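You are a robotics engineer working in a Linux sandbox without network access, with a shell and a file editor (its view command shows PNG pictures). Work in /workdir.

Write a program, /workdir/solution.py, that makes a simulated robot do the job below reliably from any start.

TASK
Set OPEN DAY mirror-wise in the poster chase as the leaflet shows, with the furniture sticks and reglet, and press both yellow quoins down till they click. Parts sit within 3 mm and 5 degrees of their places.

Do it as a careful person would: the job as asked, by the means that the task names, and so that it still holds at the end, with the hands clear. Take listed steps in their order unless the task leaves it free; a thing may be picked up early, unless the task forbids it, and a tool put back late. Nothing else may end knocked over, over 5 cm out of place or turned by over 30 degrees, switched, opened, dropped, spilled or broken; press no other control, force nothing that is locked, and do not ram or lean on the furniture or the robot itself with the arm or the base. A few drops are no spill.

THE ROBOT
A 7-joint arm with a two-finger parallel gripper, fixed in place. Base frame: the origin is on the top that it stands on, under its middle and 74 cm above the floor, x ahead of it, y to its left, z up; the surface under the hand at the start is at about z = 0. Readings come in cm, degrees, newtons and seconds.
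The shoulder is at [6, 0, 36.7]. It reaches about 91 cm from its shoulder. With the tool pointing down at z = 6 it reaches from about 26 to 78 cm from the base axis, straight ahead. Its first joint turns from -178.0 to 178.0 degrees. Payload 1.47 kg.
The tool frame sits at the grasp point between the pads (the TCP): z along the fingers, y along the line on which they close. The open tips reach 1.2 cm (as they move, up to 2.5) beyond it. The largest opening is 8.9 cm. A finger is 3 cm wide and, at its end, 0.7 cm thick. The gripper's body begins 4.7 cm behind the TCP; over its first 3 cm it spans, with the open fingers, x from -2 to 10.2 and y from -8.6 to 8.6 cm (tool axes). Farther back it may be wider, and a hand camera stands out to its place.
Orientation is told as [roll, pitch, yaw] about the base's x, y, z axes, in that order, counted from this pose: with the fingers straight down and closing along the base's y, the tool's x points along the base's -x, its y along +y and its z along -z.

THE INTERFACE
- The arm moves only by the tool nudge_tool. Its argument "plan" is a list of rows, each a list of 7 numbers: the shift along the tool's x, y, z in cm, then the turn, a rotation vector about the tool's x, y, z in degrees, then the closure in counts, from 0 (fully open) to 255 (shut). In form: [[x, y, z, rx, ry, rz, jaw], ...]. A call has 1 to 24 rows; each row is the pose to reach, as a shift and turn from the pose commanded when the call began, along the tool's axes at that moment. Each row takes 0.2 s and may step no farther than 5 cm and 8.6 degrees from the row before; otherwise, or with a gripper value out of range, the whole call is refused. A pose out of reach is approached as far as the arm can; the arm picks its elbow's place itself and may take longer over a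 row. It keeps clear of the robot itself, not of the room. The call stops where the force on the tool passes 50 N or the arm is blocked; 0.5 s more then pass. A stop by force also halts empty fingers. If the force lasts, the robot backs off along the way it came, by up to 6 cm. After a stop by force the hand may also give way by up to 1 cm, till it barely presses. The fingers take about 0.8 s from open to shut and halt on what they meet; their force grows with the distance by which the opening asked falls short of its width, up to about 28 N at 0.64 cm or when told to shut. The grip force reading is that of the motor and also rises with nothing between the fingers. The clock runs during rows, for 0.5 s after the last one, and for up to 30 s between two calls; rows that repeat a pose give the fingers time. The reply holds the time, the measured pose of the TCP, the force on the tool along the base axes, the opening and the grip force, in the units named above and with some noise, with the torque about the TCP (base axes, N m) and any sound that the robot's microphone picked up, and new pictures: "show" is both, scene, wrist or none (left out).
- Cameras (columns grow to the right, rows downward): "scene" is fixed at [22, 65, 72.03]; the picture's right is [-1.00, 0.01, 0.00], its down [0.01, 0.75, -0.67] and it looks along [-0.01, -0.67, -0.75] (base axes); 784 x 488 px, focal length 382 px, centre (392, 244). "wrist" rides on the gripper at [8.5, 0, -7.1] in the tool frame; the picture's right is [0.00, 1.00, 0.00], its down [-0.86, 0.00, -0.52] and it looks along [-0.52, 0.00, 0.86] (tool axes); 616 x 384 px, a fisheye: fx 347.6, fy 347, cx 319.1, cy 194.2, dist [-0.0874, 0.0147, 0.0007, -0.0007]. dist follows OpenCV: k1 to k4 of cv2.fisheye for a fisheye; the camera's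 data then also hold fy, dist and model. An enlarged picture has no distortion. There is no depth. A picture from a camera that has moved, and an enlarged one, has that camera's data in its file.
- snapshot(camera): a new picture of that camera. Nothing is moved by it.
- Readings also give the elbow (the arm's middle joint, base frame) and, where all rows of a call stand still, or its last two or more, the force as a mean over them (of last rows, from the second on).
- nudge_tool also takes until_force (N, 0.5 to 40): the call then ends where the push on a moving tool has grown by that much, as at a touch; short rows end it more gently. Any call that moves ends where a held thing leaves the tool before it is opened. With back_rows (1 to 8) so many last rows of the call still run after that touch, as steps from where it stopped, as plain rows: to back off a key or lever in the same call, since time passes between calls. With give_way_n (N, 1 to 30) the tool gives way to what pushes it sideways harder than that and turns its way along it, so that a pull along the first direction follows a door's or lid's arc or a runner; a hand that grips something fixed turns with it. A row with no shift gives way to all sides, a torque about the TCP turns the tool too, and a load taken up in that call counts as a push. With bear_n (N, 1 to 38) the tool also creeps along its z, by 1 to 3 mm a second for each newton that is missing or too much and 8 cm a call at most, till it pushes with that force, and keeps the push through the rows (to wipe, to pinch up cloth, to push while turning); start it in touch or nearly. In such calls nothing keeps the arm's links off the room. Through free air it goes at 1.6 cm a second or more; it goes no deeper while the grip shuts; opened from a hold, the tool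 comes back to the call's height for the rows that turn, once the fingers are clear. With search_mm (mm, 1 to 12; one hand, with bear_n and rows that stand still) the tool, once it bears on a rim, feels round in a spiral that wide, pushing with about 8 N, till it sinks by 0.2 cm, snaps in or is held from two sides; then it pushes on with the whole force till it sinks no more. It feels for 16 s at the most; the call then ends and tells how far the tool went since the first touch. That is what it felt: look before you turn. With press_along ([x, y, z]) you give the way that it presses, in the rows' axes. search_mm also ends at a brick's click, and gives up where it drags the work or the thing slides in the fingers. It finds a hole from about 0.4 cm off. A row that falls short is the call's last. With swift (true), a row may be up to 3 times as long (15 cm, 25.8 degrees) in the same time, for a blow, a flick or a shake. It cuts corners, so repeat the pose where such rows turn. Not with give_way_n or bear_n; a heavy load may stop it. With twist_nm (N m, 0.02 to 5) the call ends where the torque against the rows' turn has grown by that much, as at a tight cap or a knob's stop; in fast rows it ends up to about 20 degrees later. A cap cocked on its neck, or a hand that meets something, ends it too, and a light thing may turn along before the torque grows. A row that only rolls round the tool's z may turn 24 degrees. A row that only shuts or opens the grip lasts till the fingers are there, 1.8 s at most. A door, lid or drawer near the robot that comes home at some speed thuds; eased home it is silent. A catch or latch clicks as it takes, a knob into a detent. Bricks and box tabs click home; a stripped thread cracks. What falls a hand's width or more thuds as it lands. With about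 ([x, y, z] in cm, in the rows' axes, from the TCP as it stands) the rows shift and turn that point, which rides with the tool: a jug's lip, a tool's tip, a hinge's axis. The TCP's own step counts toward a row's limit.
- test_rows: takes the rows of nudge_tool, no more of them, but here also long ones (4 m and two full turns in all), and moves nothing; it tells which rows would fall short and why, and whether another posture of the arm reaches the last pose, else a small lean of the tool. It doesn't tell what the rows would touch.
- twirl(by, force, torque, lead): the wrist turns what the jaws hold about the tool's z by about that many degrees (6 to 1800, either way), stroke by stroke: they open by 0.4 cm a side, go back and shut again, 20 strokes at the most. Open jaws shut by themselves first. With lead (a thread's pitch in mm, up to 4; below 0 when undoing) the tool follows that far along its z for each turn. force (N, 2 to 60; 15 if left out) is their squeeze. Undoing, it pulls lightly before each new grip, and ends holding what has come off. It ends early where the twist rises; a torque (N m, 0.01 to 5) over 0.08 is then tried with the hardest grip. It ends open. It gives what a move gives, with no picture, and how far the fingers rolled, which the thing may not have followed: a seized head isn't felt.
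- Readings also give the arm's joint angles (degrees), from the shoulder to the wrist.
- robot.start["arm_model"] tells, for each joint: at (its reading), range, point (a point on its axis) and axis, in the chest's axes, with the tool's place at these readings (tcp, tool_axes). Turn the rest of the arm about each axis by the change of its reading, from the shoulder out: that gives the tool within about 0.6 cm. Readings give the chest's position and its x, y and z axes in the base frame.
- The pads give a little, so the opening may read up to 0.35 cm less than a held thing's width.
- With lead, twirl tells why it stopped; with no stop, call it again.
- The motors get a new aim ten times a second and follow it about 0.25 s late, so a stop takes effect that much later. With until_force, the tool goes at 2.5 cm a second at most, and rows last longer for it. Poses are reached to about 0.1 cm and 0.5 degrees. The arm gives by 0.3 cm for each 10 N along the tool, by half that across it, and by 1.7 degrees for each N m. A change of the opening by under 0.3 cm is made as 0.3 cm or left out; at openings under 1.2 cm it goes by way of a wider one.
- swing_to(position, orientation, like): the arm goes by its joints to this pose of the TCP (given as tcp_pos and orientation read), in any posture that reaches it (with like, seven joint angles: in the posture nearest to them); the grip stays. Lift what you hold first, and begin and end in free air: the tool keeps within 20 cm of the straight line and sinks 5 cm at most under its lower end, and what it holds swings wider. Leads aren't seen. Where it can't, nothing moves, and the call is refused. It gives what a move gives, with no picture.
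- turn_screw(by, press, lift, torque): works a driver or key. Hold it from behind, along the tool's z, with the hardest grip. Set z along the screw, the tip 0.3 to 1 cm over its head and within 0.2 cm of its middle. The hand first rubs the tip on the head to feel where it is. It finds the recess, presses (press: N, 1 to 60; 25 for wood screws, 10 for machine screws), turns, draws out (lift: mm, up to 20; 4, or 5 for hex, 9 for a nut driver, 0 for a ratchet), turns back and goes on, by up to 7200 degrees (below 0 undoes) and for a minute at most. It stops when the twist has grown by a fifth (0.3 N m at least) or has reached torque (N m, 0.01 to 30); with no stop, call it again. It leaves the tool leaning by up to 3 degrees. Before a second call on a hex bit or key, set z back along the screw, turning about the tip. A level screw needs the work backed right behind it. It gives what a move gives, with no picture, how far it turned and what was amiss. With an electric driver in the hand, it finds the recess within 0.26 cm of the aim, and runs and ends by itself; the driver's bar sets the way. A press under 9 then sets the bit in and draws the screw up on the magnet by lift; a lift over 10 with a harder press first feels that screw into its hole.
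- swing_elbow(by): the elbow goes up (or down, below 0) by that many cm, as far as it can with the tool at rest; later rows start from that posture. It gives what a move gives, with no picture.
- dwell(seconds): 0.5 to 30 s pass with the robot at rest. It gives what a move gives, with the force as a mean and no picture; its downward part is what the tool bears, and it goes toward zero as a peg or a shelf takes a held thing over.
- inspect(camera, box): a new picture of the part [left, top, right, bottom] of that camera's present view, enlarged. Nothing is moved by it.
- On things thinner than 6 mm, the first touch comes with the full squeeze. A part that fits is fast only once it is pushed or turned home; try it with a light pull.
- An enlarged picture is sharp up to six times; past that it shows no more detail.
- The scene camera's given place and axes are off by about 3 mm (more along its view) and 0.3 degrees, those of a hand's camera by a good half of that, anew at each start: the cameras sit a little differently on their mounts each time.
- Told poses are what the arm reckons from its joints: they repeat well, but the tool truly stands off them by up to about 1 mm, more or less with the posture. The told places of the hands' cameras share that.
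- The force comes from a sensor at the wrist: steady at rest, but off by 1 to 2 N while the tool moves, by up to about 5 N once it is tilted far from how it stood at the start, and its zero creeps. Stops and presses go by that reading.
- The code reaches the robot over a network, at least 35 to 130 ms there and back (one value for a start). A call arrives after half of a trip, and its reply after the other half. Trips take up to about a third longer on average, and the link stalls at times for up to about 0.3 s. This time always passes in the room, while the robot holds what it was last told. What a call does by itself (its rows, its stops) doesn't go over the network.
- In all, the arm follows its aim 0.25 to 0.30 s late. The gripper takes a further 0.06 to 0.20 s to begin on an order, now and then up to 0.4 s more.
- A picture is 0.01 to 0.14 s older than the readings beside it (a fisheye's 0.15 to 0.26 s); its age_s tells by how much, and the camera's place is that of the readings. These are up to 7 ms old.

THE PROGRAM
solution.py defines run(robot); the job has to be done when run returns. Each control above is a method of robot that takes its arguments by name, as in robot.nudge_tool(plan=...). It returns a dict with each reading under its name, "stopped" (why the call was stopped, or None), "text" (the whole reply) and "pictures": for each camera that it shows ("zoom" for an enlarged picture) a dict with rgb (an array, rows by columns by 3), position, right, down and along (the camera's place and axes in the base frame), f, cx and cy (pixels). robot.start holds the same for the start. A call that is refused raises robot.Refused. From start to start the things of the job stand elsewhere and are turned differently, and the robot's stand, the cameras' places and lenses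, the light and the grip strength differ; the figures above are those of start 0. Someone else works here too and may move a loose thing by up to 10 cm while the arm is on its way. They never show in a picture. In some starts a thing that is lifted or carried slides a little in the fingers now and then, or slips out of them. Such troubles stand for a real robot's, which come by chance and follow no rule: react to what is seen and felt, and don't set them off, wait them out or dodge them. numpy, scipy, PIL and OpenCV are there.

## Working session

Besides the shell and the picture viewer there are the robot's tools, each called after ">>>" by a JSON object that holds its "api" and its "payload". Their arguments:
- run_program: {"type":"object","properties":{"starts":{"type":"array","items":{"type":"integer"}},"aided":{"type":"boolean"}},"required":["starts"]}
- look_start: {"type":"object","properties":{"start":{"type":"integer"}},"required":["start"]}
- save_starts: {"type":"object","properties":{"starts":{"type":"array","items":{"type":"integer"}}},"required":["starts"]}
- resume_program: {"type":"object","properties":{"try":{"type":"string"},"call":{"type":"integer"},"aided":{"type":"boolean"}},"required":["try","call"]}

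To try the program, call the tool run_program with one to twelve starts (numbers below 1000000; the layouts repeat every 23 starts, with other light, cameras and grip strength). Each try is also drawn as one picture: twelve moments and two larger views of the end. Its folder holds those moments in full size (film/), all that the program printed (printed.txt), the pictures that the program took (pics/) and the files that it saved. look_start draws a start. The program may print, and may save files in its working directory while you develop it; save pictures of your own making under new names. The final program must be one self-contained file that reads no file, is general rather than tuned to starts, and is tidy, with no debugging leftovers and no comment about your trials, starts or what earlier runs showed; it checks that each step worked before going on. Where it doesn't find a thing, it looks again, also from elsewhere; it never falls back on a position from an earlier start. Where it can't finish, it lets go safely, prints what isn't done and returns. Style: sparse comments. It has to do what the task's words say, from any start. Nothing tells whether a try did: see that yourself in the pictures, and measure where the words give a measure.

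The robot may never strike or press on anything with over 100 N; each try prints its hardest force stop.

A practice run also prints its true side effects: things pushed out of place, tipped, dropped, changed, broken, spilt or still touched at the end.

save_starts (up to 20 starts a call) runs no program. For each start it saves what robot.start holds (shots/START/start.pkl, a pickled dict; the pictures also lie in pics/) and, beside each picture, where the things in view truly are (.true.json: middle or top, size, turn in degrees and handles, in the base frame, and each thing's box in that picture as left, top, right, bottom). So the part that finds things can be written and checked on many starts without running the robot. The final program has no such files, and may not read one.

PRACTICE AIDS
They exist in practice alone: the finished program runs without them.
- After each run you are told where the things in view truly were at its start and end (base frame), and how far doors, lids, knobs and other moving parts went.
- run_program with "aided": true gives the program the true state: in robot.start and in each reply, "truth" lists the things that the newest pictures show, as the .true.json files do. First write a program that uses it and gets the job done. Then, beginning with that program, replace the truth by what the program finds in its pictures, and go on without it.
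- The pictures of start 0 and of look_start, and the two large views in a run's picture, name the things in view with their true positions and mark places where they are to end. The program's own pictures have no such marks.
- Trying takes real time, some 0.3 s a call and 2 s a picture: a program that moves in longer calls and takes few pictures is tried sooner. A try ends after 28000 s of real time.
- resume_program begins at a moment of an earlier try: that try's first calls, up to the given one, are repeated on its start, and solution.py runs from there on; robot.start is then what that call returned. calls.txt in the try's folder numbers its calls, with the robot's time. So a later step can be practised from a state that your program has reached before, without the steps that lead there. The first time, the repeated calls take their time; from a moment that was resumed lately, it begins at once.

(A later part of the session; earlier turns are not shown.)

```bash
cd /workdir && sed -n 60,240p src/2_vision.py
```

```text
        return seen


def sample(image, pixels):
    grid = np.clip(pixels - 0.5, -9, 3e4).astype(np.float32)
    flat = grid.ndim == 2
    if grid.size == 0:
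        return np.zeros(grid.shape[:-1], np.float32)
    values = cv2.remap(image, grid[None] if flat else grid, None, cv2.INTER_LINEAR)
    return values[0] if flat else values


def colour_channel(rgb, name):
    if name in ('dark', 'light'):
        return (0.5 if name == 'light' else -0.5) * np.log(rgb.mean(-1) + 60)
    i, j = {'wood': (0, 2), 'red': (0, 1), 'yellow': (1, 2)}[name]
    return (rgb[..., i] - rgb[..., j]) / (rgb[..., i] + rgb[..., j] + 40)


def colour_masks(rgb, step):
    """Tells the parts' colours apart in a raster of this step; glyphs are far less vivid than the wood beside them."""
    vivid = rgb[..., 0] - rgb[..., 2]
    side = int(1.6 / step)
    warmth, redness, yellowness = (colour_channel(rgb, name) for name in ('wood', 'red', 'yellow'))
    warm = (warmth > 0.15) & (vivid > 0.38 * cv2.dilate(vivid, np.ones((side, side))))
    red = warm & (redness > 0.19) & (redness > 1.5 * yellowness)
    yellow = warm & (yellowness > 0.3) & (yellowness > 2.2 * redness)
    return {'wood': warm & ~red & ~yellow, 'red': red, 'yellow': yellow, 'any': warm}


def disc(radius):
    return cv2.getStructuringElement(cv2.MORPH_ELLIPSE, (2 * int(round(radius)) + 1,) * 2)


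class Grid:
    """A level raster in the base frame, with rows along y."""

    def __init__(self, low, high, z, step):
        self.low, self.z, self.step = np.array(low[:2], float), z, step
        x, y = np.meshgrid(np.arange(low[0], high[0], step), np.arange(low[1], high[1], step))
        self.points = np.stack([x, y, np.full_like(x, z)], -1)
        self.shape = x.shape

    @classmethod
    def around(cls, middle, radius, z, step):
        radius = np.ceil(radius / step) * step
        return cls(np.array(middle[:2]) - radius, np.array(middle[:2]) + radius + step / 2, z, step)

    def cells(self, points):
        return (np.asarray(points)[..., :2] - self.low) / self.step

    def polygon(self, points):
        return np.round(self.cells(points) * 16).astype(np.int32)

    def fill(self, points):
        mask = np.zeros(self.shape, np.uint8)
        return cv2.fillConvexPoly(mask, cv2.convexHull(self.polygon(points)), 1, shift=4)

    def picture(self, view):
        rgb = view.rgb()
        pixels_a_cell = view.picture['f'] * self.step / norm(view.eye - self.points.mean((0, 1)))
        if pixels_a_cell > 3:
            rgb = cv2.GaussianBlur(rgb, (0, 0), 0.25 * pixels_a_cell)
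        return sample(rgb, view.project(self.points))

    def mosaic(self, views, screens=()):
        """The median colour of each cell over the views that see it, and how many do."""
        seen = np.array([view.sees(self.points, screens) for view in views])
        stack = np.sort(np.where(seen[..., None], [self.picture(view) for view in views], np.float32(999)), 0)
        count = seen.sum(0)
        middle = [np.take_along_axis(stack, np.maximum(i, 0)[None, ..., None], 0)[0]
                  for i in ((count - 1) // 2, count // 2)]
        return np.where(count[..., None] > 0, (middle[0] + middle[1]) / 2, 0).astype(np.float32), count


def outline(shape, eye):
    """The edges that show from eye, as (channel, points, directions, outward normals)."""
    points, directions, one, other = shape.edges
    sight = unit(eye - points)
    rim = ((sight * one).sum(1) > 0) != ((sight * other).sum(1) > 0)
    groups = [(shape.colour, points[rim], directions[rim], unit(one + other)[rim])]
    if shape.glyph and eye[2] > shape.size[2]:
        points, directions = shape.strokes
        into_glyph = np.cross([0, 0, 1], directions)
        facing = ((eye - points) * into_glyph).sum(1) < 0
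        points = points - np.outer(facing, [0, 0, RELIEF])
        behind = eye + (points - eye) * ((eye[2] - shape.top) / (eye[2] - points[:, 2]))[:, None]
        keep = (abs(behind - 0.15 * into_glyph)[:, :2] < shape.size[:2] / 2 - 0.05).all(1)
        name, rim_points, rim_directions, normals = groups[0]
        over = eye + (rim_points - eye) * ((eye[2] - shape.size[2] / 2) / (eye[2] - rim_points[:, 2]))[:, None]
        loop = shape.glyph[0][:, :2].astype(np.float32)
        bare = np.array([cv2.pointPolygonTest(loop, (float(x), float(y)), True) < -0.12 for x, y, _ in over])
        groups = [(name, rim_points[bare], rim_directions[bare], normals[bare]),
                  ('light', points[keep], directions[keep], into_glyph[keep])]
    return groups


def rectangle_edges(x0, x1, y0, y1, z, inset=0.0):
    corners = np.array([(x0, y0, z), (x1, y0, z), (x1, y1, z), (x0, y1, z)])
    rows = [(p, unit(b - a), np.cross(unit(b - a), [0, 0, 1]))
            for a, b in zip(corners, np.roll(corners, -1, 0))
            for p in along(a + inset * unit(b - a), b - inset * unit(b - a), 24)]
    return np.array(rows).transpose(1, 0, 2)


CHASE_MARKS = np.concatenate([rectangle_edges(*mark, RIM + 0.02) for mark in RED_MARKS], 1)
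CHASE_OUTSIDE = rectangle_edges(-OUTER[0], OUTER[0], -OUTER[1], OUTER[1], RIM - 0.05, 0.8)
CHASE_FLOOR = rectangle_edges(-INNER[0], INNER[0], -INNER[1], INNER[1], FLOOR, 0.6)


def chase_outline(eye):
    points, _, normals = CHASE_OUTSIDE
    far = ((eye - points) * normals).sum(1) < 0
    points, directions, normals = CHASE_FLOOR
    shown = ((eye - points) * normals).sum(1) < 0
    return [('red', *CHASE_MARKS), ('dark', *CHASE_OUTSIDE[:, far]),
            ('dark', points[shown], directions[shown], -normals[shown])]


def find_edges(view, edges_from, pose, reach, screens):
    """For each model edge point in sight: the nearby pixel where its channel falls off outward."""
    found = []
    for name, points, directions, normals in edges_from(apply(inv(pose), view.eye)):
        seen = view.sees(apply(pose, points), screens)
        points, directions, normals = points[seen], directions[seen], normals[seen]
        if not len(points):
            continue
        world = apply(pose, points)
        pixels = view.project(world)
        tangent = unit(view.project(apply(pose, points + 0.01 * directions)) - pixels)
        outward = tangent[:, ::-1] * (1, -1)
        outward *= np.sign(((view.project(apply(pose, points + 0.01 * normals)) - pixels) * outward).sum(1))[:, None]
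        size = norm(world - view.eye, axis=1) / view.picture['f']
        stride = max(0.5, 0.012 / size.mean())
        span = int(max(reach / size.mean(), 2.5) / stride) + 1
        steps = np.arange(-span - 4, span + 5) * stride
        lines = pixels[:, None] + outward[:, None] * steps[:, None]
        profile = np.mean([sample(view.channel(name), lines + tangent[:, None] * k * stride)
                           for k in (-6, -3, 0, 3, 6)], 0)
        fall = cv2.filter2D(profile, -1, np.float32([[1, 2, 3, 2, 0, -2, -3, -2, -1]]) / 8)
        fall *= cv2.erode(sample(view.channel('clear'), lines), np.ones((1, 9))) > 0.99
        fall, steps = fall[:, 4:-4], steps[4:-4]
        best = (fall * (1 - 0.3 * (steps / steps[-1]) ** 2))[:, 1:-1].argmax(1) + 1
        before, peak, after = (fall[np.arange(len(best)), best + k] for k in (-1, 0, 1))
        good = (peak > 0.035) & (peak >= before) & (peak >= after)
        offset = steps[best] + stride * np.clip(0.5 * (before - after) / (before - 2 * peak + after - 1e-9), -1, 1)
        found.append((points, pixels + outward * offset[:, None], outward * size[:, None], good))
    return [np.concatenate(column) for column in zip(*found)]


def solve(misses, start, spread, noise):
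    """Robust least squares, with each unknown expected within its spread of zero."""
    x = start.copy()
    for _ in range(4):
        r = misses(x)
        slope = np.stack([(misses(x + 1e-3 * spread * e) - r) / 1e-3 for e in np.eye(len(x))], 1)
        weighted = slope.T / (1 + (r / noise) ** 2) / max(noise, 0.06) ** 2
        x -= spread * np.linalg.solve(weighted @ slope + np.eye(len(x)), weighted @ r + x / spread)
    return x


LYING = (1.0, 1.0, 0.01, 0.02, 0.02, 10.0)
LOOSE = (1.0, 1.0, 0.5, 10.0, 10.0, 10.0)


def fit(views, edges_from, pose, spread=LYING, reaches=(0.4, 0.2, 0.1), screens=(), axes=np.eye(4)):
    """Moves a model onto its edges; returns the pose and the share of its edges that agree."""
    frame = axes.copy()
    frame[:3, 3] = pose[:3, 3]
    rest = inv(frame) @ pose
    x, share = np.zeros(6), 0.0
    for reach in reaches:
        matches = [(view, find_edges(view, edges_from, frame @ twist(x) @ rest, reach, screens)) for view in views]
        matches = [(view, match) for view, match in matches if match]
        if sum(match[3].sum() for _, match in matches) < 8:
            return pose, 0.0

        def misses(six):
            moved = frame @ twist(six) @ rest
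            return np.concatenate([((view.project(apply(moved, points)) - pixels) * outward).sum(1)[good]
                                   for view, (points, pixels, outward, good) in matches])
```

```bash
cd /workdir && cat src/3_arm.py
```

```text
HAND_BODY = [Box.between(*span) for span in (
    ((-3.8, -5, -18), (3.8, 5, -7.7)), ((-5.3, -3, -12.3), (-3, 3, -7.8)),
    ((6.8, -3, -10.3), (10.3, 3, -6.4)), ((3, -3, -17), (9, 3, -8.5)))]
HAND_LENGTH, WRIST_OFFSET, STRETCH = 24.7, 7.6, 64.3


class Linkage:
    """The arm's geometry, for judging reach and the room that its links need."""

    def __init__(self, start, hand):
        model = start['arm_model']
        self.at, self.limits, self.hand = np.array(model['at']), np.array(model['range']), hand
        self.points, self.axes = np.array(model['point']) + start['chest position'], unit(np.array(model['axis']))
        self.shoulder = self.points[1]

    def forward(self, joints):
        pose, points, axes = np.eye(4), [], []
        for point, axis, angle in zip(self.points, self.axes, np.radians(joints - self.at)):
            points.append(pose[:3, :3] @ point + pose[:3, 3])
            axes.append(pose[:3, :3] @ axis)
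            link = np.eye(4)
            link[:3, :3] = cv2.Rodrigues(axis * angle)[0]
            link[:3, 3] = point - link[:3, :3] @ point
            pose = pose @ link
        return pose @ self.hand, np.array(points), np.array(axes)

    def azimuth(self, point):
        return bearing(point[:2] - self.shoulder[:2])

    def stretch(self, hand):
        heel = apply(hand, [0, 0, -HAND_LENGTH]) - self.shoulder
        return np.hypot(heel @ hand[:3, 2], norm(heel @ hand[:3, :2]) - WRIST_OFFSET)

    def inverse(self, hand):
        """Joint angles with the elbow up, or None."""
        if self.stretch(hand) > STRETCH:
            return None
        side = self.azimuth(apply(hand, [0, 0, -HAND_LENGTH]))
        joints = np.array([side, 20, 0, 130, 0, 45, wrap(side - heading_of(hand))])
        scale = np.array([1, 1, 1, 0.4, 0.4, 0.4])
        for count in range(30):
            pose, points, axes = self.forward(joints)
            spin = np.degrees(cv2.Rodrigues(hand[:3, :3] @ pose[:3, :3].T)[0].ravel())
            miss = np.r_[hand[:3, 3] - pose[:3, 3], spin] * scale
            if norm(miss) < 0.1 and count > 1:
                inside = (joints > self.limits[:, 0] + 3) & (joints < self.limits[:, 1] - 3)
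                return joints if inside.all() and abs(joints[0]) < 122 and abs(joints[6]) < 160 else None
            jacobian = (np.c_[np.radians(np.cross(axes, pose[:3, 3] - points)), axes] * scale).T
            relax = -joints * (0, 0, 0.3, 0, 0.03, 0, 0) * (count < 12)
            damped = jacobian @ jacobian.T + 1e-4 * np.eye(6)
            step = relax + jacobian.T @ np.linalg.solve(damped, miss - jacobian @ relax)
            joints = np.clip(joints + step / max(1, abs(step).max() / 25), *self.limits.T)
        return None

    def spheres(self, joints):
        hand, points, _ = self.forward(joints)
        centres = np.r_[apply(hand, [(0, 0, -20), (0, 0, -HAND_LENGTH)]), np.linspace(points[5], points[3], 7)]
        return centres, np.r_[5.5, 6.0, np.full(7, 7.5)]


def sweep(first, last):
    return np.linspace(first, last, 3 + int((abs(last - first) / (2.5, 2.5, 3, 3, 5, 5, 8)).max()))[1:-1]


def heading_of(hand):
    return wrap(bearing(hand[:, 1]) + 90)


def strain(joints):
    """How awkward a posture is: a swung or folded elbow, a twisted or bent-back wrist."""
    return (((joints[[2, 4, 6]] / (45, 90, 120)) ** 2).sum()
            + max(0, -28 - joints[1]) / 6 + max(0, joints[3] - 168) / 8 + max(0, -30 - joints[5]) / 20)


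def clearance(points, hand, opening, held=None, spheres=None, margin=0.6):
    """The room left between the hand, with what it holds and the arm, and the points or the table."""
    spread = 6 + 0.3 * opening
    fingers = finger_boxes(opening)
    boxes = fingers + HAND_BODY + [Box.between((-2.1, -spread, -9.5), (2.1, spread, -4.7))]
    margins = np.array([margin / 6 if i < len(fingers) else margin for i in range(len(boxes))])
    middles = np.array([box.pose[:3, 3] for box in boxes])
    halves = np.array([box.half for box in boxes]) + margins[:, None]
    local = apply(inv(hand), points)
    local = local[(abs(local[:, 0]) < 16) & (abs(local[:, 1]) < 12) & (abs(local[:, 2] + 6) < 15)]
    gaps = [(abs(local.T.copy() - middles[..., None]) - halves[..., None]).max(1).min(initial=3.0),
            (apply(hand, middles)[:, 2] - halves @ abs(hand[2, :3])).min()]
    if held is not None:
        gaps += [held.distance(local).min(initial=3.0), apply(hand, held.corners())[:, 2].min()]
    if spheres is not None:
        centres, radii = spheres[0], spheres[1] + margin - 0.6
        near = points[points[:, 2] > (centres[:, 2] - radii).min() - 3]
        gaps += [(norm(near[:, None] - centres, axis=-1) - radii).min(initial=3.0), (centres[:, 2] - radii).min()]
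    return min(gaps)


def steps_between(start, goal, step, angle=8.0):
    change = untwist(inv(start) @ goal)
    count = max(1, int(np.ceil(max(norm(change[:3]) / step, norm(change[3:]) / angle))))
    return [start @ twist(change * k / count) for k in range(1, count + 1)]


class Router:
    """Finds clear ways for the arm, as poses between which it goes by its joints."""

    def __init__(self, arm, points, held):
        self.arm, self.links, self.points, self.held = arm, arm.links, points, held

    def room(self, joints):
        hand = self.links.forward(joints)[0]
        room = clearance(self.points, hand, self.arm.opening, self.held, self.links.spheres(joints))
        return min(room, ROBOT_COLUMN.distance(apply(hand, self.held.corners())).min()) if self.held else room

    def passable(self, first, last):
        """Whether the arm keeps about as clear between two postures as it is in them."""
        least = min(self.room(first), self.room(last), 1.3) - 0.3
        return abs(last - first)[:6].max() < 70 and all(self.room(joints) > least for joints in sweep(first, last))

    def open_way(self, start, goal):
        first, last = self.links.inverse(start), self.links.inverse(goal)
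        return (first is not None and last is not None and strain(last) < strain(first) + 0.5
                and self.room(last) > 1.5 and self.passable(first, last))

    def waypoints(self, start, goal):
        """Poses along the direct way, and higher, nearer to the robot or farther from it."""
        direct = [self.links.forward(joints)[0] for joints in np.linspace(self.arm.joints, self.links.inverse(goal), 5)]
        for pose, height in zip([start, *direct[1:-1], goal], np.linspace(start[2, 3], goal[2, 3], 5)):
            outward = pose[:2, 3] - self.links.shoulder[:2]
            for out in (0, -10, 10, 36 - norm(outward), 48 - norm(outward)):
                for z in (height + 1.5, height + 5, height + 11, max(height + 16, 38)):
                    yield shift(*out * unit(outward), z - pose[2, 3]) @ pose

    def route(self, goal, refused=()):
        if self.links.inverse(goal) is None:
            raise Trouble('a place is out of reach')
        poses = [self.arm.aim, goal] + [pose for pose in self.waypoints(self.arm.aim, goal)
                                        if all(norm(pose - other) > 4 for other in refused)]
        weighted = np.array(poses) * (6, 6, 6, 1) * [[1], [1], [1.8], [0]]
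        lengths = norm(weighted[:, None] - weighted, axis=(2, 3))

        @functools.cache
        def posture(i):
            joints = self.links.inverse(poses[i]) if i else self.arm.joints
            return joints if i < 2 or joints is not None and self.room(joints) > 1 and joints[1] > -40 else None

        queue, reached = [(0.0, 0.0, (0,))], set()
        while queue:
            _, spent, way = heapq.heappop(queue)
            here = way[-1]
            if here in reached or posture(here) is None or here and not self.passable(posture(way[-2]), posture(here)):
                continue
            if here == 1:
                return [poses[i] for i in way[1:]]
            reached.add(here)
            for there, cost in enumerate(spent + lengths[here] + 5):
                heapq.heappush(queue, (cost + lengths[there, 1] + 5 * (there != 1), cost, way + (there,)))
        raise Trouble('no clear way for the arm')


class Arm:
    """Moves the hand through poses in the base frame and takes pictures with its camera."""

    def __init__(self, robot):
        self.robot, self.camera, self.clicked = robot, Camera(), False
        self.read(robot.start)
        self.aim, self.jaw = self.pose, jaw_counts(self.opening)
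        self.links = Linkage(robot.start, self.pose)
        self.lens = View(robot.start['pictures']['wrist'], self.camera, self.pose, self.opening)

    def read(self, reply):
        self.reply, self.opening, self.joints = reply, reply['gripper_width'], np.array(reply['joint angles'])
        self.clicked |= any(sound in str(reply.get('heard')) for sound in ('click', 'snap'))
        roll, pitch, yaw = reply['orientation']
        attitude = turn('z', yaw) @ turn('y', pitch) @ turn('x', roll) @ turn('y', 180)
        self.pose = raised(shift(*reply['tcp_pos']) @ attitude, -self.camera.level)

    def set_level(self, height):
        """Counts heights from this one from now on."""
        self.camera.level += height
        self.pose, self.aim = raised(self.pose, -height), raised(self.aim, -height)

    def send(self, poses, **options):
        """Runs one call. Rows count from the commanded pose, so that is tracked apart from the measured one."""
        before = self.aim
        rows = [[*map(float, untwist(inv(before) @ pose)), self.jaw] for pose in poses]
        self.read(self.robot.nudge_tool(plan=rows, **options))
        self.aim = poses[-1]
        if self.reply['stopped']:
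            way = [pose for a, b in zip([before] + poses, poses) for pose in steps_between(a, b, 0.02, 0.2)]
            self.aim = min([before] + way, key=lambda pose: norm((pose - self.pose) * (5, 5, 5, 1)))
        miss = untwist(inv(self.aim) @ self.pose)
        astray = norm(miss[:3]) > 0.45 or norm(miss[3:]) > 1.6
        if self.reply['stopped'] or norm(self.reply['wrist_force']) < 7:
            self.aim = self.pose if astray else self.aim @ twist(miss * (0.1 if options else 0.3))
        return self.reply['stopped'] or ('the hand fell short' if astray and not options else None)

    def move(self, *goals, step=4.0):
        poses = [pose for a, b in zip((self.aim,) + goals, goals) for pose in steps_between(a, b, step)]
        poses += poses[-1:]
        for chunk in np.array_split(poses, int(np.ceil(len(poses) / 21))):
            reason = self.send(list(chunk))
            if reason:
                raise Trouble(reason)

    def feel(self, goal, force=5.0, step=0.3):
        """Moves slowly toward goal till something pushes back; returns the way that was left."""
        poses = steps_between(self.aim, goal, step, 1.0)
        for chunk in np.array_split(poses, int(np.ceil(len(poses) / 24))):
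            reason = self.send(list(chunk), until_force=force)
            if reason and 'force' not in reason:
                raise Trouble(reason)
            if reason:
                return norm(goal[:3, 3] - self.aim[:3, 3]) + 1e-3
        return 0.0

    def grip(self, opening):
        if self.jaw != jaw_counts(opening):
            self.jaw = jaw_counts(opening)
            self.send([self.aim])

    def swing(self, goal):
        """Goes by the joints, always to the same posture: the arm's own error changes with it."""
        angles = Rotation.from_matrix((goal @ turn('y', 180))[:3, :3]).as_euler('xyz', degrees=True)
        try:
            self.read(self.robot.swing_to(position=raised(goal, self.camera.level)[:3, 3].tolist(),
                                          orientation=angles.tolist(), like=self.links.inverse(goal).tolist()))
        except self.robot.Refused:
            return False
        self.aim = self.pose if self.reply['stopped'] else goal
        if self.reply['stopped']:
            raise Trouble(self.reply['stopped'])
        return True

    def follow(self, goal, posture):
        """Takes the way of a swing in rows, which leaves the elbow to the arm."""
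        self.move(*[self.links.forward(joints)[0] for joints in sweep(self.joints, posture)], goal)

    def settle(self):
        self.read(self.robot.dwell(seconds=1.0))
        if norm(self.pose - self.aim) > 0.15:
            self.aim = self.pose

    def snapshot(self):
        return View(self.robot.snapshot(camera='wrist')['pictures']['wrist'], self.camera, self.pose, self.opening)

    def zoom(self, points):
        """An enlarged picture that just holds the points, as far as they are in view."""
        pixels = self.lens.project(apply(self.lens.hand @ inv(self.pose), points))
        size = np.array([self.lens.width, self.lens.height])
        low, high = np.clip(pixels.min(0), 0, size - 90), np.clip(pixels.max(0), 90, size)
        half = np.maximum((high - low) / 2 + 4, 45)
        box = np.r_[np.maximum((low + high) / 2 - half, 0), np.minimum((low + high) / 2 + half, size)]
        reply = self.robot.inspect(camera='wrist', box=[int(edge) for edge in box])
        return View(reply['pictures']['zoom'], self.camera, self.pose, self.opening)
```

```bash
cd /workdir && cat src/4_bench.py
```

```text
SURE = 0.66
CARRY = 4.5
INLAND = 12.0
NOTHING = np.zeros((0, 3))


def guesses(shapes, tumbled=False):
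    return [(shape, rest) for shape in shapes for rest in (shape.tumbled_rests() if tumbled else shape.usual_rests())]


def ring(middle, radius):
    return np.array([apply(shift(*middle[:2]) @ turn('z', a), [radius, 0, 1]) for a in range(0, 360, 30)])


class Bench:
    """What is known to stand on the table."""

    def __init__(self, table, fixtures, chase):
        self.table, self.fixtures, self.chase = table, fixtures, chase
        self.loose, self.placed, self.unknown, self.last_seen, self.failed = [], {}, [], {}, []

    def has_failed(self, hand):
        """Whether reaching for a part with this hand pose has gone wrong twice."""
        return sum(norm((hand - other) * (5, 5, 5, 1)) < 1.5 for other in self.failed) > 1

    def parts(self, but=None):
        return [part for part in (*self.loose, *self.placed.values()) if part is not but]

    def missing(self):
        """The shapes that may still lie about."""
        known = [slot.shape for slot in self.placed]
        return [shape for shape in SHAPES.values() if known.count(shape) < 1 + (shape.name == 'short stick')]

    def lacking(self, but=None):
        """The forme's shapes that are not accounted for."""
        known = collections.Counter(part.shape for part in self.parts(but))
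        return collections.Counter(slot.shape for slot in FORME) - known

    def lost_in_chase(self):
        lacking = self.lacking()
        return [shape for shape, place in self.last_seen.items() if shape in lacking and self.in_chase(place, 2.0)]

    def kin(self, shape):
        return [other for other in self.missing() if (other.kind, other.colour) == (shape.kind, shape.colour)]

    def candidates(self, shape):
        if not any(part.shape is shape for part in self.loose):
            self.loose = [part.twin if part.twin and part.twin.shape is shape else part for part in self.loose]
        return [part for part in self.loose if part.shape is shape]

    def boxes(self, but=None):
        return self.fixtures + chase_walls(self.chase) + [part.box() for part in self.parts(but)]

    def screens(self, near, but=None):
        small = [box for box in self.boxes(but)[len(self.fixtures):] if box.distance(at_height(near, 1)) < 13]
        return [box.grown(0.5) for box in self.fixtures] + small

    def obstacles(self, but=None):
        boxes = self.boxes(but) + [Box(shift(*spot[:2], 1.2), np.array([2, 2, 1.2])) for spot in self.unknown]
        return np.concatenate([box.skin(0.55 if box.half[2] < 1.2 and box.half.max() < 11 else 1.5) for box in boxes])

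    def out_of_the_way(self, spots, margin=0.0):
        """Whether something tall stands between the chase and each spot."""
        eye = at_height(self.chase[:3, 3], 8)
        return np.any([box.grown(margin).hides(eye, spots) for box in self.fixtures], 0)

    def in_chase(self, point, margin=0.0):
        return (abs(apply(inv(self.chase), at_height(point, 0))[:2]) < np.array(INNER) + margin).all()

    def ground(self, point):
        return FLOOR if self.in_chase(point) else 0.0

    def forget(self, part):
        self.last_seen[part.shape] = part.pose[:3, 3]
        if part in self.loose:
            self.loose.remove(part)

    def shown(self, view, part):
        """The share of the part's top that the view sees."""
        top = at_height(part.box().skin(1.0), part.box().corners()[:, 2].max())
        return view.sees(top, self.screens(part.pose[:3, 3], part)).mean()

    def identify(self, view, spot, radius, shapes, known=None):
        """The part near a spot, or None. A plain part that is known to lie there has to be clearly outdone."""
        def merit(result):
            score, shape, pose = result
            return score - 0.03 * (tilt(pose) > 135) + 0.08 * bool(known and known.shape is shape and not shape.glyph)

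        screens, ground = self.screens(spot, known), self.ground(spot)
        results = recognise(view, spot, radius, guesses(shapes), screens, ground)
        if not results or results[0][0] < 0.78 or results[0][1].kind == 'quoin':
            dropped = [shape for shape in shapes if shape in self.lacking(known)]
            results += recognise(view, spot, radius, guesses(dropped, tumbled=True), screens, ground)
        score, shape, pose = max(results, key=merit, default=(0, None, None))
        if score < SURE:
            return None
        part, length = Part(shape, pose), shape.size[0]
        front, back = 1 * view.sees(apply(pose, np.outer((1, -1), (length / 2 + 0.3, 0, 0))), screens)
        for other in self.kin(shape):
            if other is not shape and not shape.glyph and front + back < 2:
                part.twin = Part(other, pose @ shift((front - back) * (length - other.size[0]) / 2), part)
        return part

    def measure(self, view, part):
        """The pose of a part that stands in the chase, or None if it is not about where it should be."""
        place = part.pose[:3, 3]
        results = recognise(view, place, 1.0, [(part.shape, np.eye(4))], self.screens(place, part), FLOOR)
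        if not results or results[0][0] < 0.5:
            return None
        corners = apply(inv(self.chase) @ results[0][2], part.shape.corners)[:, :2]
        in_the_wall = np.maximum(corners.max(0) - INNER, 0) + np.minimum(corners.min(0) + INNER, 0)
        pose = self.chase @ shift(*-in_the_wall) @ inv(self.chase) @ results[0][2]
        return pose if self.has_room(Part(part.shape, pose), part) else None

    def track_chase(self, view, hidden=(), guess=None):
        """Brings the pose of the chase and of what is in it up to date; False if it is not there."""
        before = self.chase
        if guess is not None:
            self.move_chase(guess)
        spread, reaches = ((0.3, 0.3, 0.001, 0.001, 0.001, 0.2), ()) if guess is None else (LYING, (1.2, 0.6))
        screens = self.screens(self.chase[:3, 3]) + list(hidden)
        pose, share = fit([view], chase_outline, self.chase, spread, reaches + (0.4, 0.2, 0.1), screens)
        self.move_chase(pose if share > 0.3 else before)
        return share > 0.3

    def move_chase(self, pose):
        for part in self.placed.values():
            part.pose = pose @ inv(self.chase) @ part.pose
        self.chase = pose

    def rough_poses(self, views, shape, spot, radius, screens):
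        """Poses to start fitting from, each with its freedom: perched anyhow, or flat on the ground."""
        rests = [(shape, lean @ rest) for rest in shape.usual_rests() + shape.tumbled_rests() for lean in shape.leans()]
        for view, ground in itertools.product(views, (0.2, 2.4)):
            for _, _, pose in match_stencils(view, spot, radius, rests, screens, ground, self.parts())[:3]:
                ray = (view.eye - pose[:3, 3]) / (view.eye[2] - pose[2, 3])
                yield max((shift(*ray * rise) @ pose for rise in np.arange(-1.2, 1.3, 0.4)), key=lambda pose: sum(
                    likeness(other, shape, pose, screens) for other in views if other is not view)), LOOSE
                if ground < 1:
                    yield self.flattened(shape, pose), LYING

    def locate(self, views, shape, spot, radius):
        """Finds a part that may lean or lie on other things, from several sides; returns it with its score."""
        screens, results = self.screens(spot) + [self.table], []
        for pose, spread in self.rough_poses(views, shape, spot, radius, screens):
            for reaches in ((0.8, 0.5), (0.4, 0.2, 0.1)):
                pose, share = fit_part(views, shape, pose, spread=spread, reaches=reaches, screens=screens)
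            part = self.settled(Part(shape, pose))
            if self.has_room(part) and np.mean([novelty(view, part, self.parts()) for view in views]) > 0.35:
                score = 0.3 * share + 0.7 * np.mean([likeness(view, shape, pose, screens) for view in views])
                results.append((score - 0.03 * (tilt(pose) > 135) + 0.05 * (spread is LYING), part))
        return max(results, key=lambda t: t[0], default=(0.0, None))

    def has_room(self, part, but=None):
        """Whether a part can be where it seems to be: on the table, and not inside something else."""
        core = Box(part.pose, np.maximum(part.shape.size / 2 - 0.45, 0.05)).skin(0.5)
        solids = self.boxes(but)[len(self.fixtures):]
        return self.table.margin(core).max() > -0.8 and all(box.distance(core).min() > 0 for box in solids)

    def flattened(self, shape, pose):
        frame = resting_frame(pose)
        attitude = turn('z', bearing(frame[:, 0])) @ inv(frame) @ pose
        return shape.resting(attitude, *pose[:2, 3], self.ground(pose[:3, 3]))

    def lies_flat(self, part):
        flat = self.flattened(part.shape, part.pose)
        return part.pose[2, 3] < flat[2, 3] or abs(apply(flat - part.pose, part.shape.corners)).max() < 0.3

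    def settled(self, part, but=None):
        """The part, laid flat on the ground if it is nearly so, or else lowered onto what is under it."""
        if self.lies_flat(part):
            return Part(part.shape, self.flattened(part.shape, part.pose))
        for drop in np.arange(0, 0.8, 0.05):
            points = apply(raised(part.pose, -drop - 0.3), part.shape.faces)
            lowest = points[points[:, 2].argmin()]
            if min(lowest[2] - self.ground(lowest), *(box.distance(points).min() for box in self.boxes(but))) < -0.25:
                break
        return Part(part.shape, raised(part.pose, -drop))

    def littered(self):
        """Whether a part lies on top of the forme."""
        return any(self.in_chase(part.pose[:3, 3], 2.0) and not self.lies_flat(part) for part in self.loose)

    def observe(self, view, middle, radius):
        """Brings the loose parts round a place up to date from a picture."""
        for part in list(self.loose):
            screens = self.screens(part.pose[:3, 3], part)
            if self.shown(view, part) > 0.75 and judge(view, part.shape, part.pose, screens)[0] < 0.5:
                self.forget(part)
        grid = Grid.around(middle, radius, 0.0, 0.15)
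        self.unknown = [spot for spot in self.unknown
                        if norm(spot[:2] - middle[:2]) > radius or not view.sees(spot[None])[0]]
        warm = (evidence(view, grid, [])['any'] > 0) & (self.table.margin(grid.points) > 0.3)
        for _ in range(3):
            for box in [box.grown(1.2) for box in self.fixtures] + self.boxes():
                warm[warm] = ~box.grown(0.4).hides(view.eye, grid.points[warm])
            count, unknown = len(self.loose), []
            for spot in patches(grid, warm):
                spot += (view.eye - spot) / view.eye[2]
                part = self.identify(view, spot, 3.5, self.missing())
                if part and self.has_room(part):
                    self.loose.append(part)
                else:
                    unknown.append(spot)
            if len(self.loose) == count:
                break
        self.unknown += unknown

    def free_spots(self, part):
        """Open places within easy reach to set a part down on, the best first."""
        spots = Grid((0, -70), (75, 70), 1.0, 2.0).points.reshape(-1, 3)
        distance = norm(spots[:, :2] - (6, 0), axis=1)
        boxes = self.boxes(part) + [Box(self.chase, np.array([*OUTER, RIM]))]
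        room = np.min([box.distance(at_height(spots, np.clip(box.pose[2, 3], 1, 8))) for box in boxes]
                      + [box.distance(spots) - 3 for box in self.fixtures]
                      + [norm(spots - spot, axis=1) - 3 for spot in self.unknown] + [self.table.margin(spots) - 1], 0)
        cost = (abs(distance - 43) / 8 - np.minimum(room, part.shape.radius + 4)
                + norm(spots - part.pose[:3, 3], axis=1) / 25 + np.maximum(INLAND - self.table.margin(spots), 0) / 3
                + 20 * self.out_of_the_way(spots) + 4 * self.out_of_the_way(spots, 6.0))
        chosen = []
        for i in np.argsort(cost):
            spacing = 3.9 if len(chosen) < 6 else 5.9
            if room[i] > 2.5 and 24 < distance[i] < 72 and all(norm(spots[i] - spot) > spacing for spot in chosen):
                chosen.append(spots[i])
        return chosen[:40]


@dataclass(eq=False)
class Slot:
    """A place in the forme. Its part is lowered short of it by gap and then pushed home along the slot's y."""
    title: str
    name: str
    x: float
    y: float
    yaw: float = 0.0
    gap: float = 1.05
    depth: float = 1.3

    @property
    def shape(self):
        return SHAPES[self.name]

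    @property
    def narrow(self):
        return self.shape.kind == 'stick' and self.gap < 1

    def pose(self, chase):
        return chase @ shift(self.x, self.y, FLOOR + self.shape.size[2] / 2) @ turn('z', self.yaw)

    def offset(self, chase, pose):
        offsets = [untwist(inv(self.pose(chase)) @ pose @ alike) for alike in self.shape.alike]
        return min(offsets, key=lambda six: norm(six[3:]))

    def nearly_holds(self, chase, part):
        x, y, z, roll, pitch, yaw = self.offset(chase, part.pose)
        aside, above = (0.6, 1.0) if self.shape.kind == 'quoin' else (max(1.9, 0.6 + self.gap), 0.4)
        return (part.shape is self.shape and -0.5 < x < aside and -self.gap - 0.6 < y < 0.4 and z < above
                and abs(yaw) < 12 and max(abs(roll), abs(pitch)) < 5)


FORME = [
    Slot('head stick', 'short stick', -1.5, 7.05, gap=1.85, depth=1.2),
    Slot('letter N', 'N', -6.45, 3.7), Slot('letter E', 'E', -3.2, 3.7),
    Slot('letter P', 'P', -0.15, 3.7), Slot('letter O', 'O', 3.3, 3.7),
    Slot('reglet', 'reglet', -1.5, 0.75, gap=1.85, depth=1.2),
    Slot('letter Y', 'Y', -6.0, -2.2), Slot('letter A', 'A', -1.4, -2.2), Slot('letter D', 'D', 3.05, -2.2),
    Slot('foot stick', 'short stick', -1.5, -5.55, gap=0.36, depth=0.5),
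    Slot('side stick', 'long stick', 6.05, 0.0, 90, gap=0.31, depth=0.5),
    Slot('long quoin', 'long quoin', -1.5, -7.12, gap=0.0, depth=0.6),
    Slot('short quoin', 'short quoin', 7.56, 0.0, 90, gap=0.0, depth=0.6),
]


@dataclass
class Transfer:
    """Take the part lying at source with the hand at pick; once it is held, the hand is at grasp in its frame.

    Then set it down at target, or bring it to the chase with its frame turned by alike.
    """
    source: np.ndarray
    pick: np.ndarray
    grasp: np.ndarray
    opening: float
    width: float
    cost: float = 0.0
    target: np.ndarray = None
    alike: np.ndarray = None


def resting_frame(pose):
    """The part's frame with its axes swapped so that z is the one nearest to upward."""
    swaps = [np.eye(4), turn('x', 180)] + [turn(axis, angle) for axis in 'xy' for angle in (90, -90)]
    return min((pose @ swap for swap in swaps), key=tilt)


def hover_over(hand):
    return raised(hand, 3.5) @ shift(1.5, 0, -5.5)


def drawn_back(hand):
    return raised(hand, 0.7) @ shift(z=-7)


class Planner:
    """Chooses how to take one part and where to put it on its way to the slot; with no slot, just out of the way."""

    def __init__(self, arm, bench, part, slot=None):
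        self.margin, self.targets, self.prospects = 0.65, {}, {}
        self.links, self.bench, self.part, self.shape, self.slot = arm.links, bench, part, part.shape, slot
        self.points, self.spots = bench.obstacles(part), bench.free_spots(part)

    def effort(self, hand, opening, margin):
        joints = self.links.inverse(hand)
        if joints is None or clearance(self.points, hand, opening, None, self.links.spheres(joints), margin) < 0:
            return np.inf
        return strain(joints)

    def approach(self, pose, hand, width, cost=0.0):
        """The transfer that starts with this grasp of the part lying at pose, if the hand can get there."""
        # Plans for later steps keep more room, so that they still hold once the part has been measured again.
        margin = self.margin + 0.4 * (pose is not self.part.pose)
        if self.links.stretch(hand) > STRETCH - margin / 2 or self.bench.has_failed(hand):
            return None
        own = Box(pose, self.shape.size / 2).skin(0.5)
        near = self.points[norm(self.points - hand[:3, 3], axis=1) < 24]
        if clearance(near, hand, width, margin=margin) < 0:
            return None
        for extra, penalty in ((1.8, 0), (2.8, 0.1), (1.1, 0.3), (0.7, 0.8), (4.2, 0.8)):
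            opening = min(width + extra, WIDE)
            if clearance(np.r_[near, own], hand, opening, margin=margin) > 0:
                cost += penalty + self.effort(hand, opening, margin)
                ways = (raised(hand, 1.2), raised(hand, CARRY), hover_over(hand))
                if cost < np.inf and all(self.effort(way, opening, margin) < np.inf for way in ways):
                    return Transfer(pose, hand, inv(pose) @ hand, opening, width, cost)
                break
        return None

    def final(self, pose):
        """The transfer from pose straight into the chase, if there is one."""
        length, width, height = self.shape.size
        offset = max(0.0, 1.85 - length / 2)
        options = []
        for heading, alike in itertools.product((0, 180), self.shape.alike):
            if tilt(pose @ alike) < 3:
                grasp = shift(offset, 0, height / 2 - self.slot.depth + tip_reach(width)) @ pointing(heading)
                cost = self.effort(raised(self.slot.pose(self.bench.chase), 3.5) @ grasp, width, 0.3)
                transfer = self.approach(pose, pose @ alike @ grasp, width, cost)
                options += [replace(transfer, alike=alike)] if transfer else []
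        return min(options, key=lambda transfer: transfer.cost, default=None)

    def holds(self, pose, leans):
        """The hand poses that would grip the part at pose firmly, with width and cost, the plainest first."""
        options, walled_in = [], self.bench.in_chase(pose[:3, 3], 2.0)
        for heading in (0, 90, 180, 270):
            frame = resting_frame(pose) @ turn('z', heading)
            length, width, height = abs(frame[:3, :3].T @ pose[:3, :3]) @ self.shape.size
            away = abs(wrap(bearing(frame[:, 0]) - self.links.azimuth(frame[:, 3])))
            offsets, depths = (0, -2.5, 2.5, -5, 5) if length > 10 else (0, -0.8, 0.8), (1.5,)
            if walled_in:
                offsets, depths = offsets + (0.4 - length / 2, length / 2 - 0.4), (1.5, 0.9, 0.55)
            for lean, offset, depth in itertools.product(leans, offsets if width < 7 else (), depths):
                droop = abs(np.sin(np.radians(lean))) * (FINGER_HALF_WIDTH + 0.1)
                tips = max(0.22 + droop, height - depth if height < 10 else height / 2)
                hand = frame @ shift(offset, 0, tips - height / 2) @ pointing(0, lean) @ shift(z=-tip_reach(width))
                cost = abs(lean) / 35 + abs(offset) / length * 3 + (away / 110) ** 2 + 3 * (1.5 - depth)
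                if self.bite(inv(pose) @ hand, width) > min(0.5, 0.4 * height):
                    options.append((hand, width, cost))
        return sorted(options, key=lambda option: option[2])

    def grasps(self, pose):
        holds = self.holds(pose, (0, 15, -15, 30, -30, 40, 50, 57))
        return filter(None, (self.approach(pose, *hold) for hold in holds))

    def bite(self, grasp, width):
        """How far the part's faces reach in between the pads."""
        x, y, z = apply(inv(grasp), self.shape.faces).T
        depth = np.minimum(FINGER_HALF_WIDTH - abs(x), tip_reach(width) - z)
        return min(depth[out > out.max() - 0.1].max() for out in (y, -y))

    def righting(self, pose):
        """A transfer in which a quarter turn of the hand brings the part nearer to upright, if there is one."""
        turns = self.shape.quarter_turns(pose)
        holds = self.holds(pose, (55, 60, 50, -35, -30)) if turns else ()
        for (pick, width, cost), angle in itertools.product(holds, (90, -90)):
            grasp = inv(pose) @ pick
            result = pick @ turn('y', angle) @ inv(grasp)
            hand = self.shape.resting(inv(resting_frame(result)) @ result, 0, 0) @ grasp
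            if hand[2, 2] > -0.4 or self.shape.quarter_turns(result) >= turns or clearance(NOTHING, hand, width) < 0:
                continue
            transfer, key = self.approach(pose, pick, width, cost), tuple(grasp.round(2).ravel())
            if transfer and key not in self.targets:
                self.targets[key] = self.destination(grasp, width, result)
            if transfer and self.targets[key] is not None:
                return replace(transfer, target=self.targets[key])
        return None

    def prospect(self, pose):
        """The cost of the next step, were the part lying at pose."""
        if norm((pose - self.part.pose) * (5, 5, 5, 1)) < 2:
            return np.inf
        key = tuple(pose.round(2).ravel())
        if self.slot and key not in self.prospects:
            transfer = self.final(pose) or self.righting(pose)
            self.prospects[key] = transfer.cost if transfer else np.inf
        return self.prospects.get(key, 0.0)

    def destination(self, grasp, width, attitude):
        """A pose on the table, as level as attitude allows, that this grasp can reach and the job can go on from."""
        attitude = inv(resting_frame(attitude)) @ attitude
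        best = np.inf, None
        for count, spot in enumerate(self.spots):
            for yaw in range(0, 360, 30):
                pose = self.shape.resting(turn('z', yaw + self.links.azimuth(spot)) @ attitude, *spot[:2])
                box = Box(pose, self.shape.size / 2)
                if box.distance(self.points).min() < 1.5 or self.bench.table.margin(box.corners()).min() < 2.5:
                    continue
                transfer = self.approach(pose, pose @ grasp, width, 0.3 * count)
                if transfer and transfer.cost < best[0]:
                    best = min(best, (transfer.cost + self.prospect(pose), pose), key=lambda option: option[0])
            if best[0] < 2.5 + 0.7 * count:
                break
        return best[1]

    def fetching(self, pose):
        """A transfer to a place on the table where the part is easier to take."""
        for transfer in itertools.islice(self.grasps(pose), 10):
            transfer.target = self.destination(transfer.grasp, transfer.width, pose)
            if transfer.target is not None:
                return transfer
        raise Cramped(f'there is no room to take the {self.shape.name}')

    def ways_out(self):
        """The shifts by which the part can slide to where it can be taken, the roomiest first."""
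        def room(way):
            box = Box(shift(*way) @ self.part.pose, self.shape.size / 2)
            return min(box.distance(self.points).min(), self.bench.table.margin(box.corners()).min())

        def cost(way):
            place = self.part.pose[:3, 3] + way
            return abs(norm((place - self.links.shoulder)[:2]) - 43) / 4 - min(room(way), 4) + norm(way) / 10

        least = min(room(np.zeros(3)), 1.0) - 0.15
        ways = [apply(turn('z', angle), (length, 0, 0)) for angle in range(0, 360, 15) for length in (1, 2, 4, 7, 10)]
        for way in sorted(ways, key=cost):
            if all(room(way * k / 8) > least for k in range(1, 9)) and any(self.grasps(shift(*way) @ self.part.pose)):
                yield way

    def touches(self, spot):
        """The feasible hand poses with the shut fingertips on a spot, the plainest first."""
        options = []
        near = self.points[norm(self.points - spot, axis=1) < 26]
        slants = ((0, 0), (25, 0), (-25, 0), (42, 0), (-42, 0), (55, 0), (0, 52), (0, -52))
        for heading, slant in itertools.product(range(0, 360, 15), slants):
            lowest = np.sign(slant) * (FINGER_HALF_WIDTH, -FINGER)
            hand = shift(*spot) @ pointing(heading, *slant) @ shift(*lowest, -tip_reach(0))
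            if clearance(near, raised(hand, 0.7), 0, margin=self.margin) > 0 and not self.bench.has_failed(hand):
                effort = max(self.effort(pose, 0, self.margin) for pose in (hand, raised(hand, 0.7), drawn_back(hand)))
                options.append((effort + norm(slant) / 35, hand))
        return [hand for cost, hand in sorted(options, key=lambda option: option[0]) if cost < np.inf]

    def sliding(self):
        """A hand pose with the fingertips on the part's middle or else its leading end, and the way to draw it."""
        frame = resting_frame(self.part.pose)
        half = abs(frame[:3, :3].T @ self.part.pose[:3, :3]) @ self.shape.size / 2
        ways, touches = list(itertools.islice(self.ways_out(), 8)), functools.cache(self.touches)
        for share, way in itertools.product((0, 1), ways):
            lead = share * np.maximum(half - 0.6, 0) * np.round(unit(way) @ frame[:3, :3])
            for hand in touches(tuple(apply(frame, at_height(lead, half[2])))):
                if all(self.effort(shift(*way * k / 4) @ hand, 0, self.margin) < np.inf for k in range(1, 5)):
                    return hand, way
        raise Trouble(f'there is no way to get at the {self.shape.name}')

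    def plan(self):
        pose = self.part.pose
        return self.slot and (self.final(pose) or self.righting(pose)) or self.fetching(pose)

    def revise(self, earlier):
        """The earlier transfer for where the part is now known to lie, or a new one if that no longer does."""
        hand, margin, self.margin = self.part.pose @ inv(earlier.source) @ earlier.pick, self.margin, 0.3
        transfer, self.margin = self.approach(self.part.pose, hand, earlier.width), margin
        if transfer is None or norm((hand - earlier.pick) * (5, 5, 5, 1)) > 2:
            return self.plan()
        return replace(earlier, source=self.part.pose, pick=hand, opening=transfer.opening)
```

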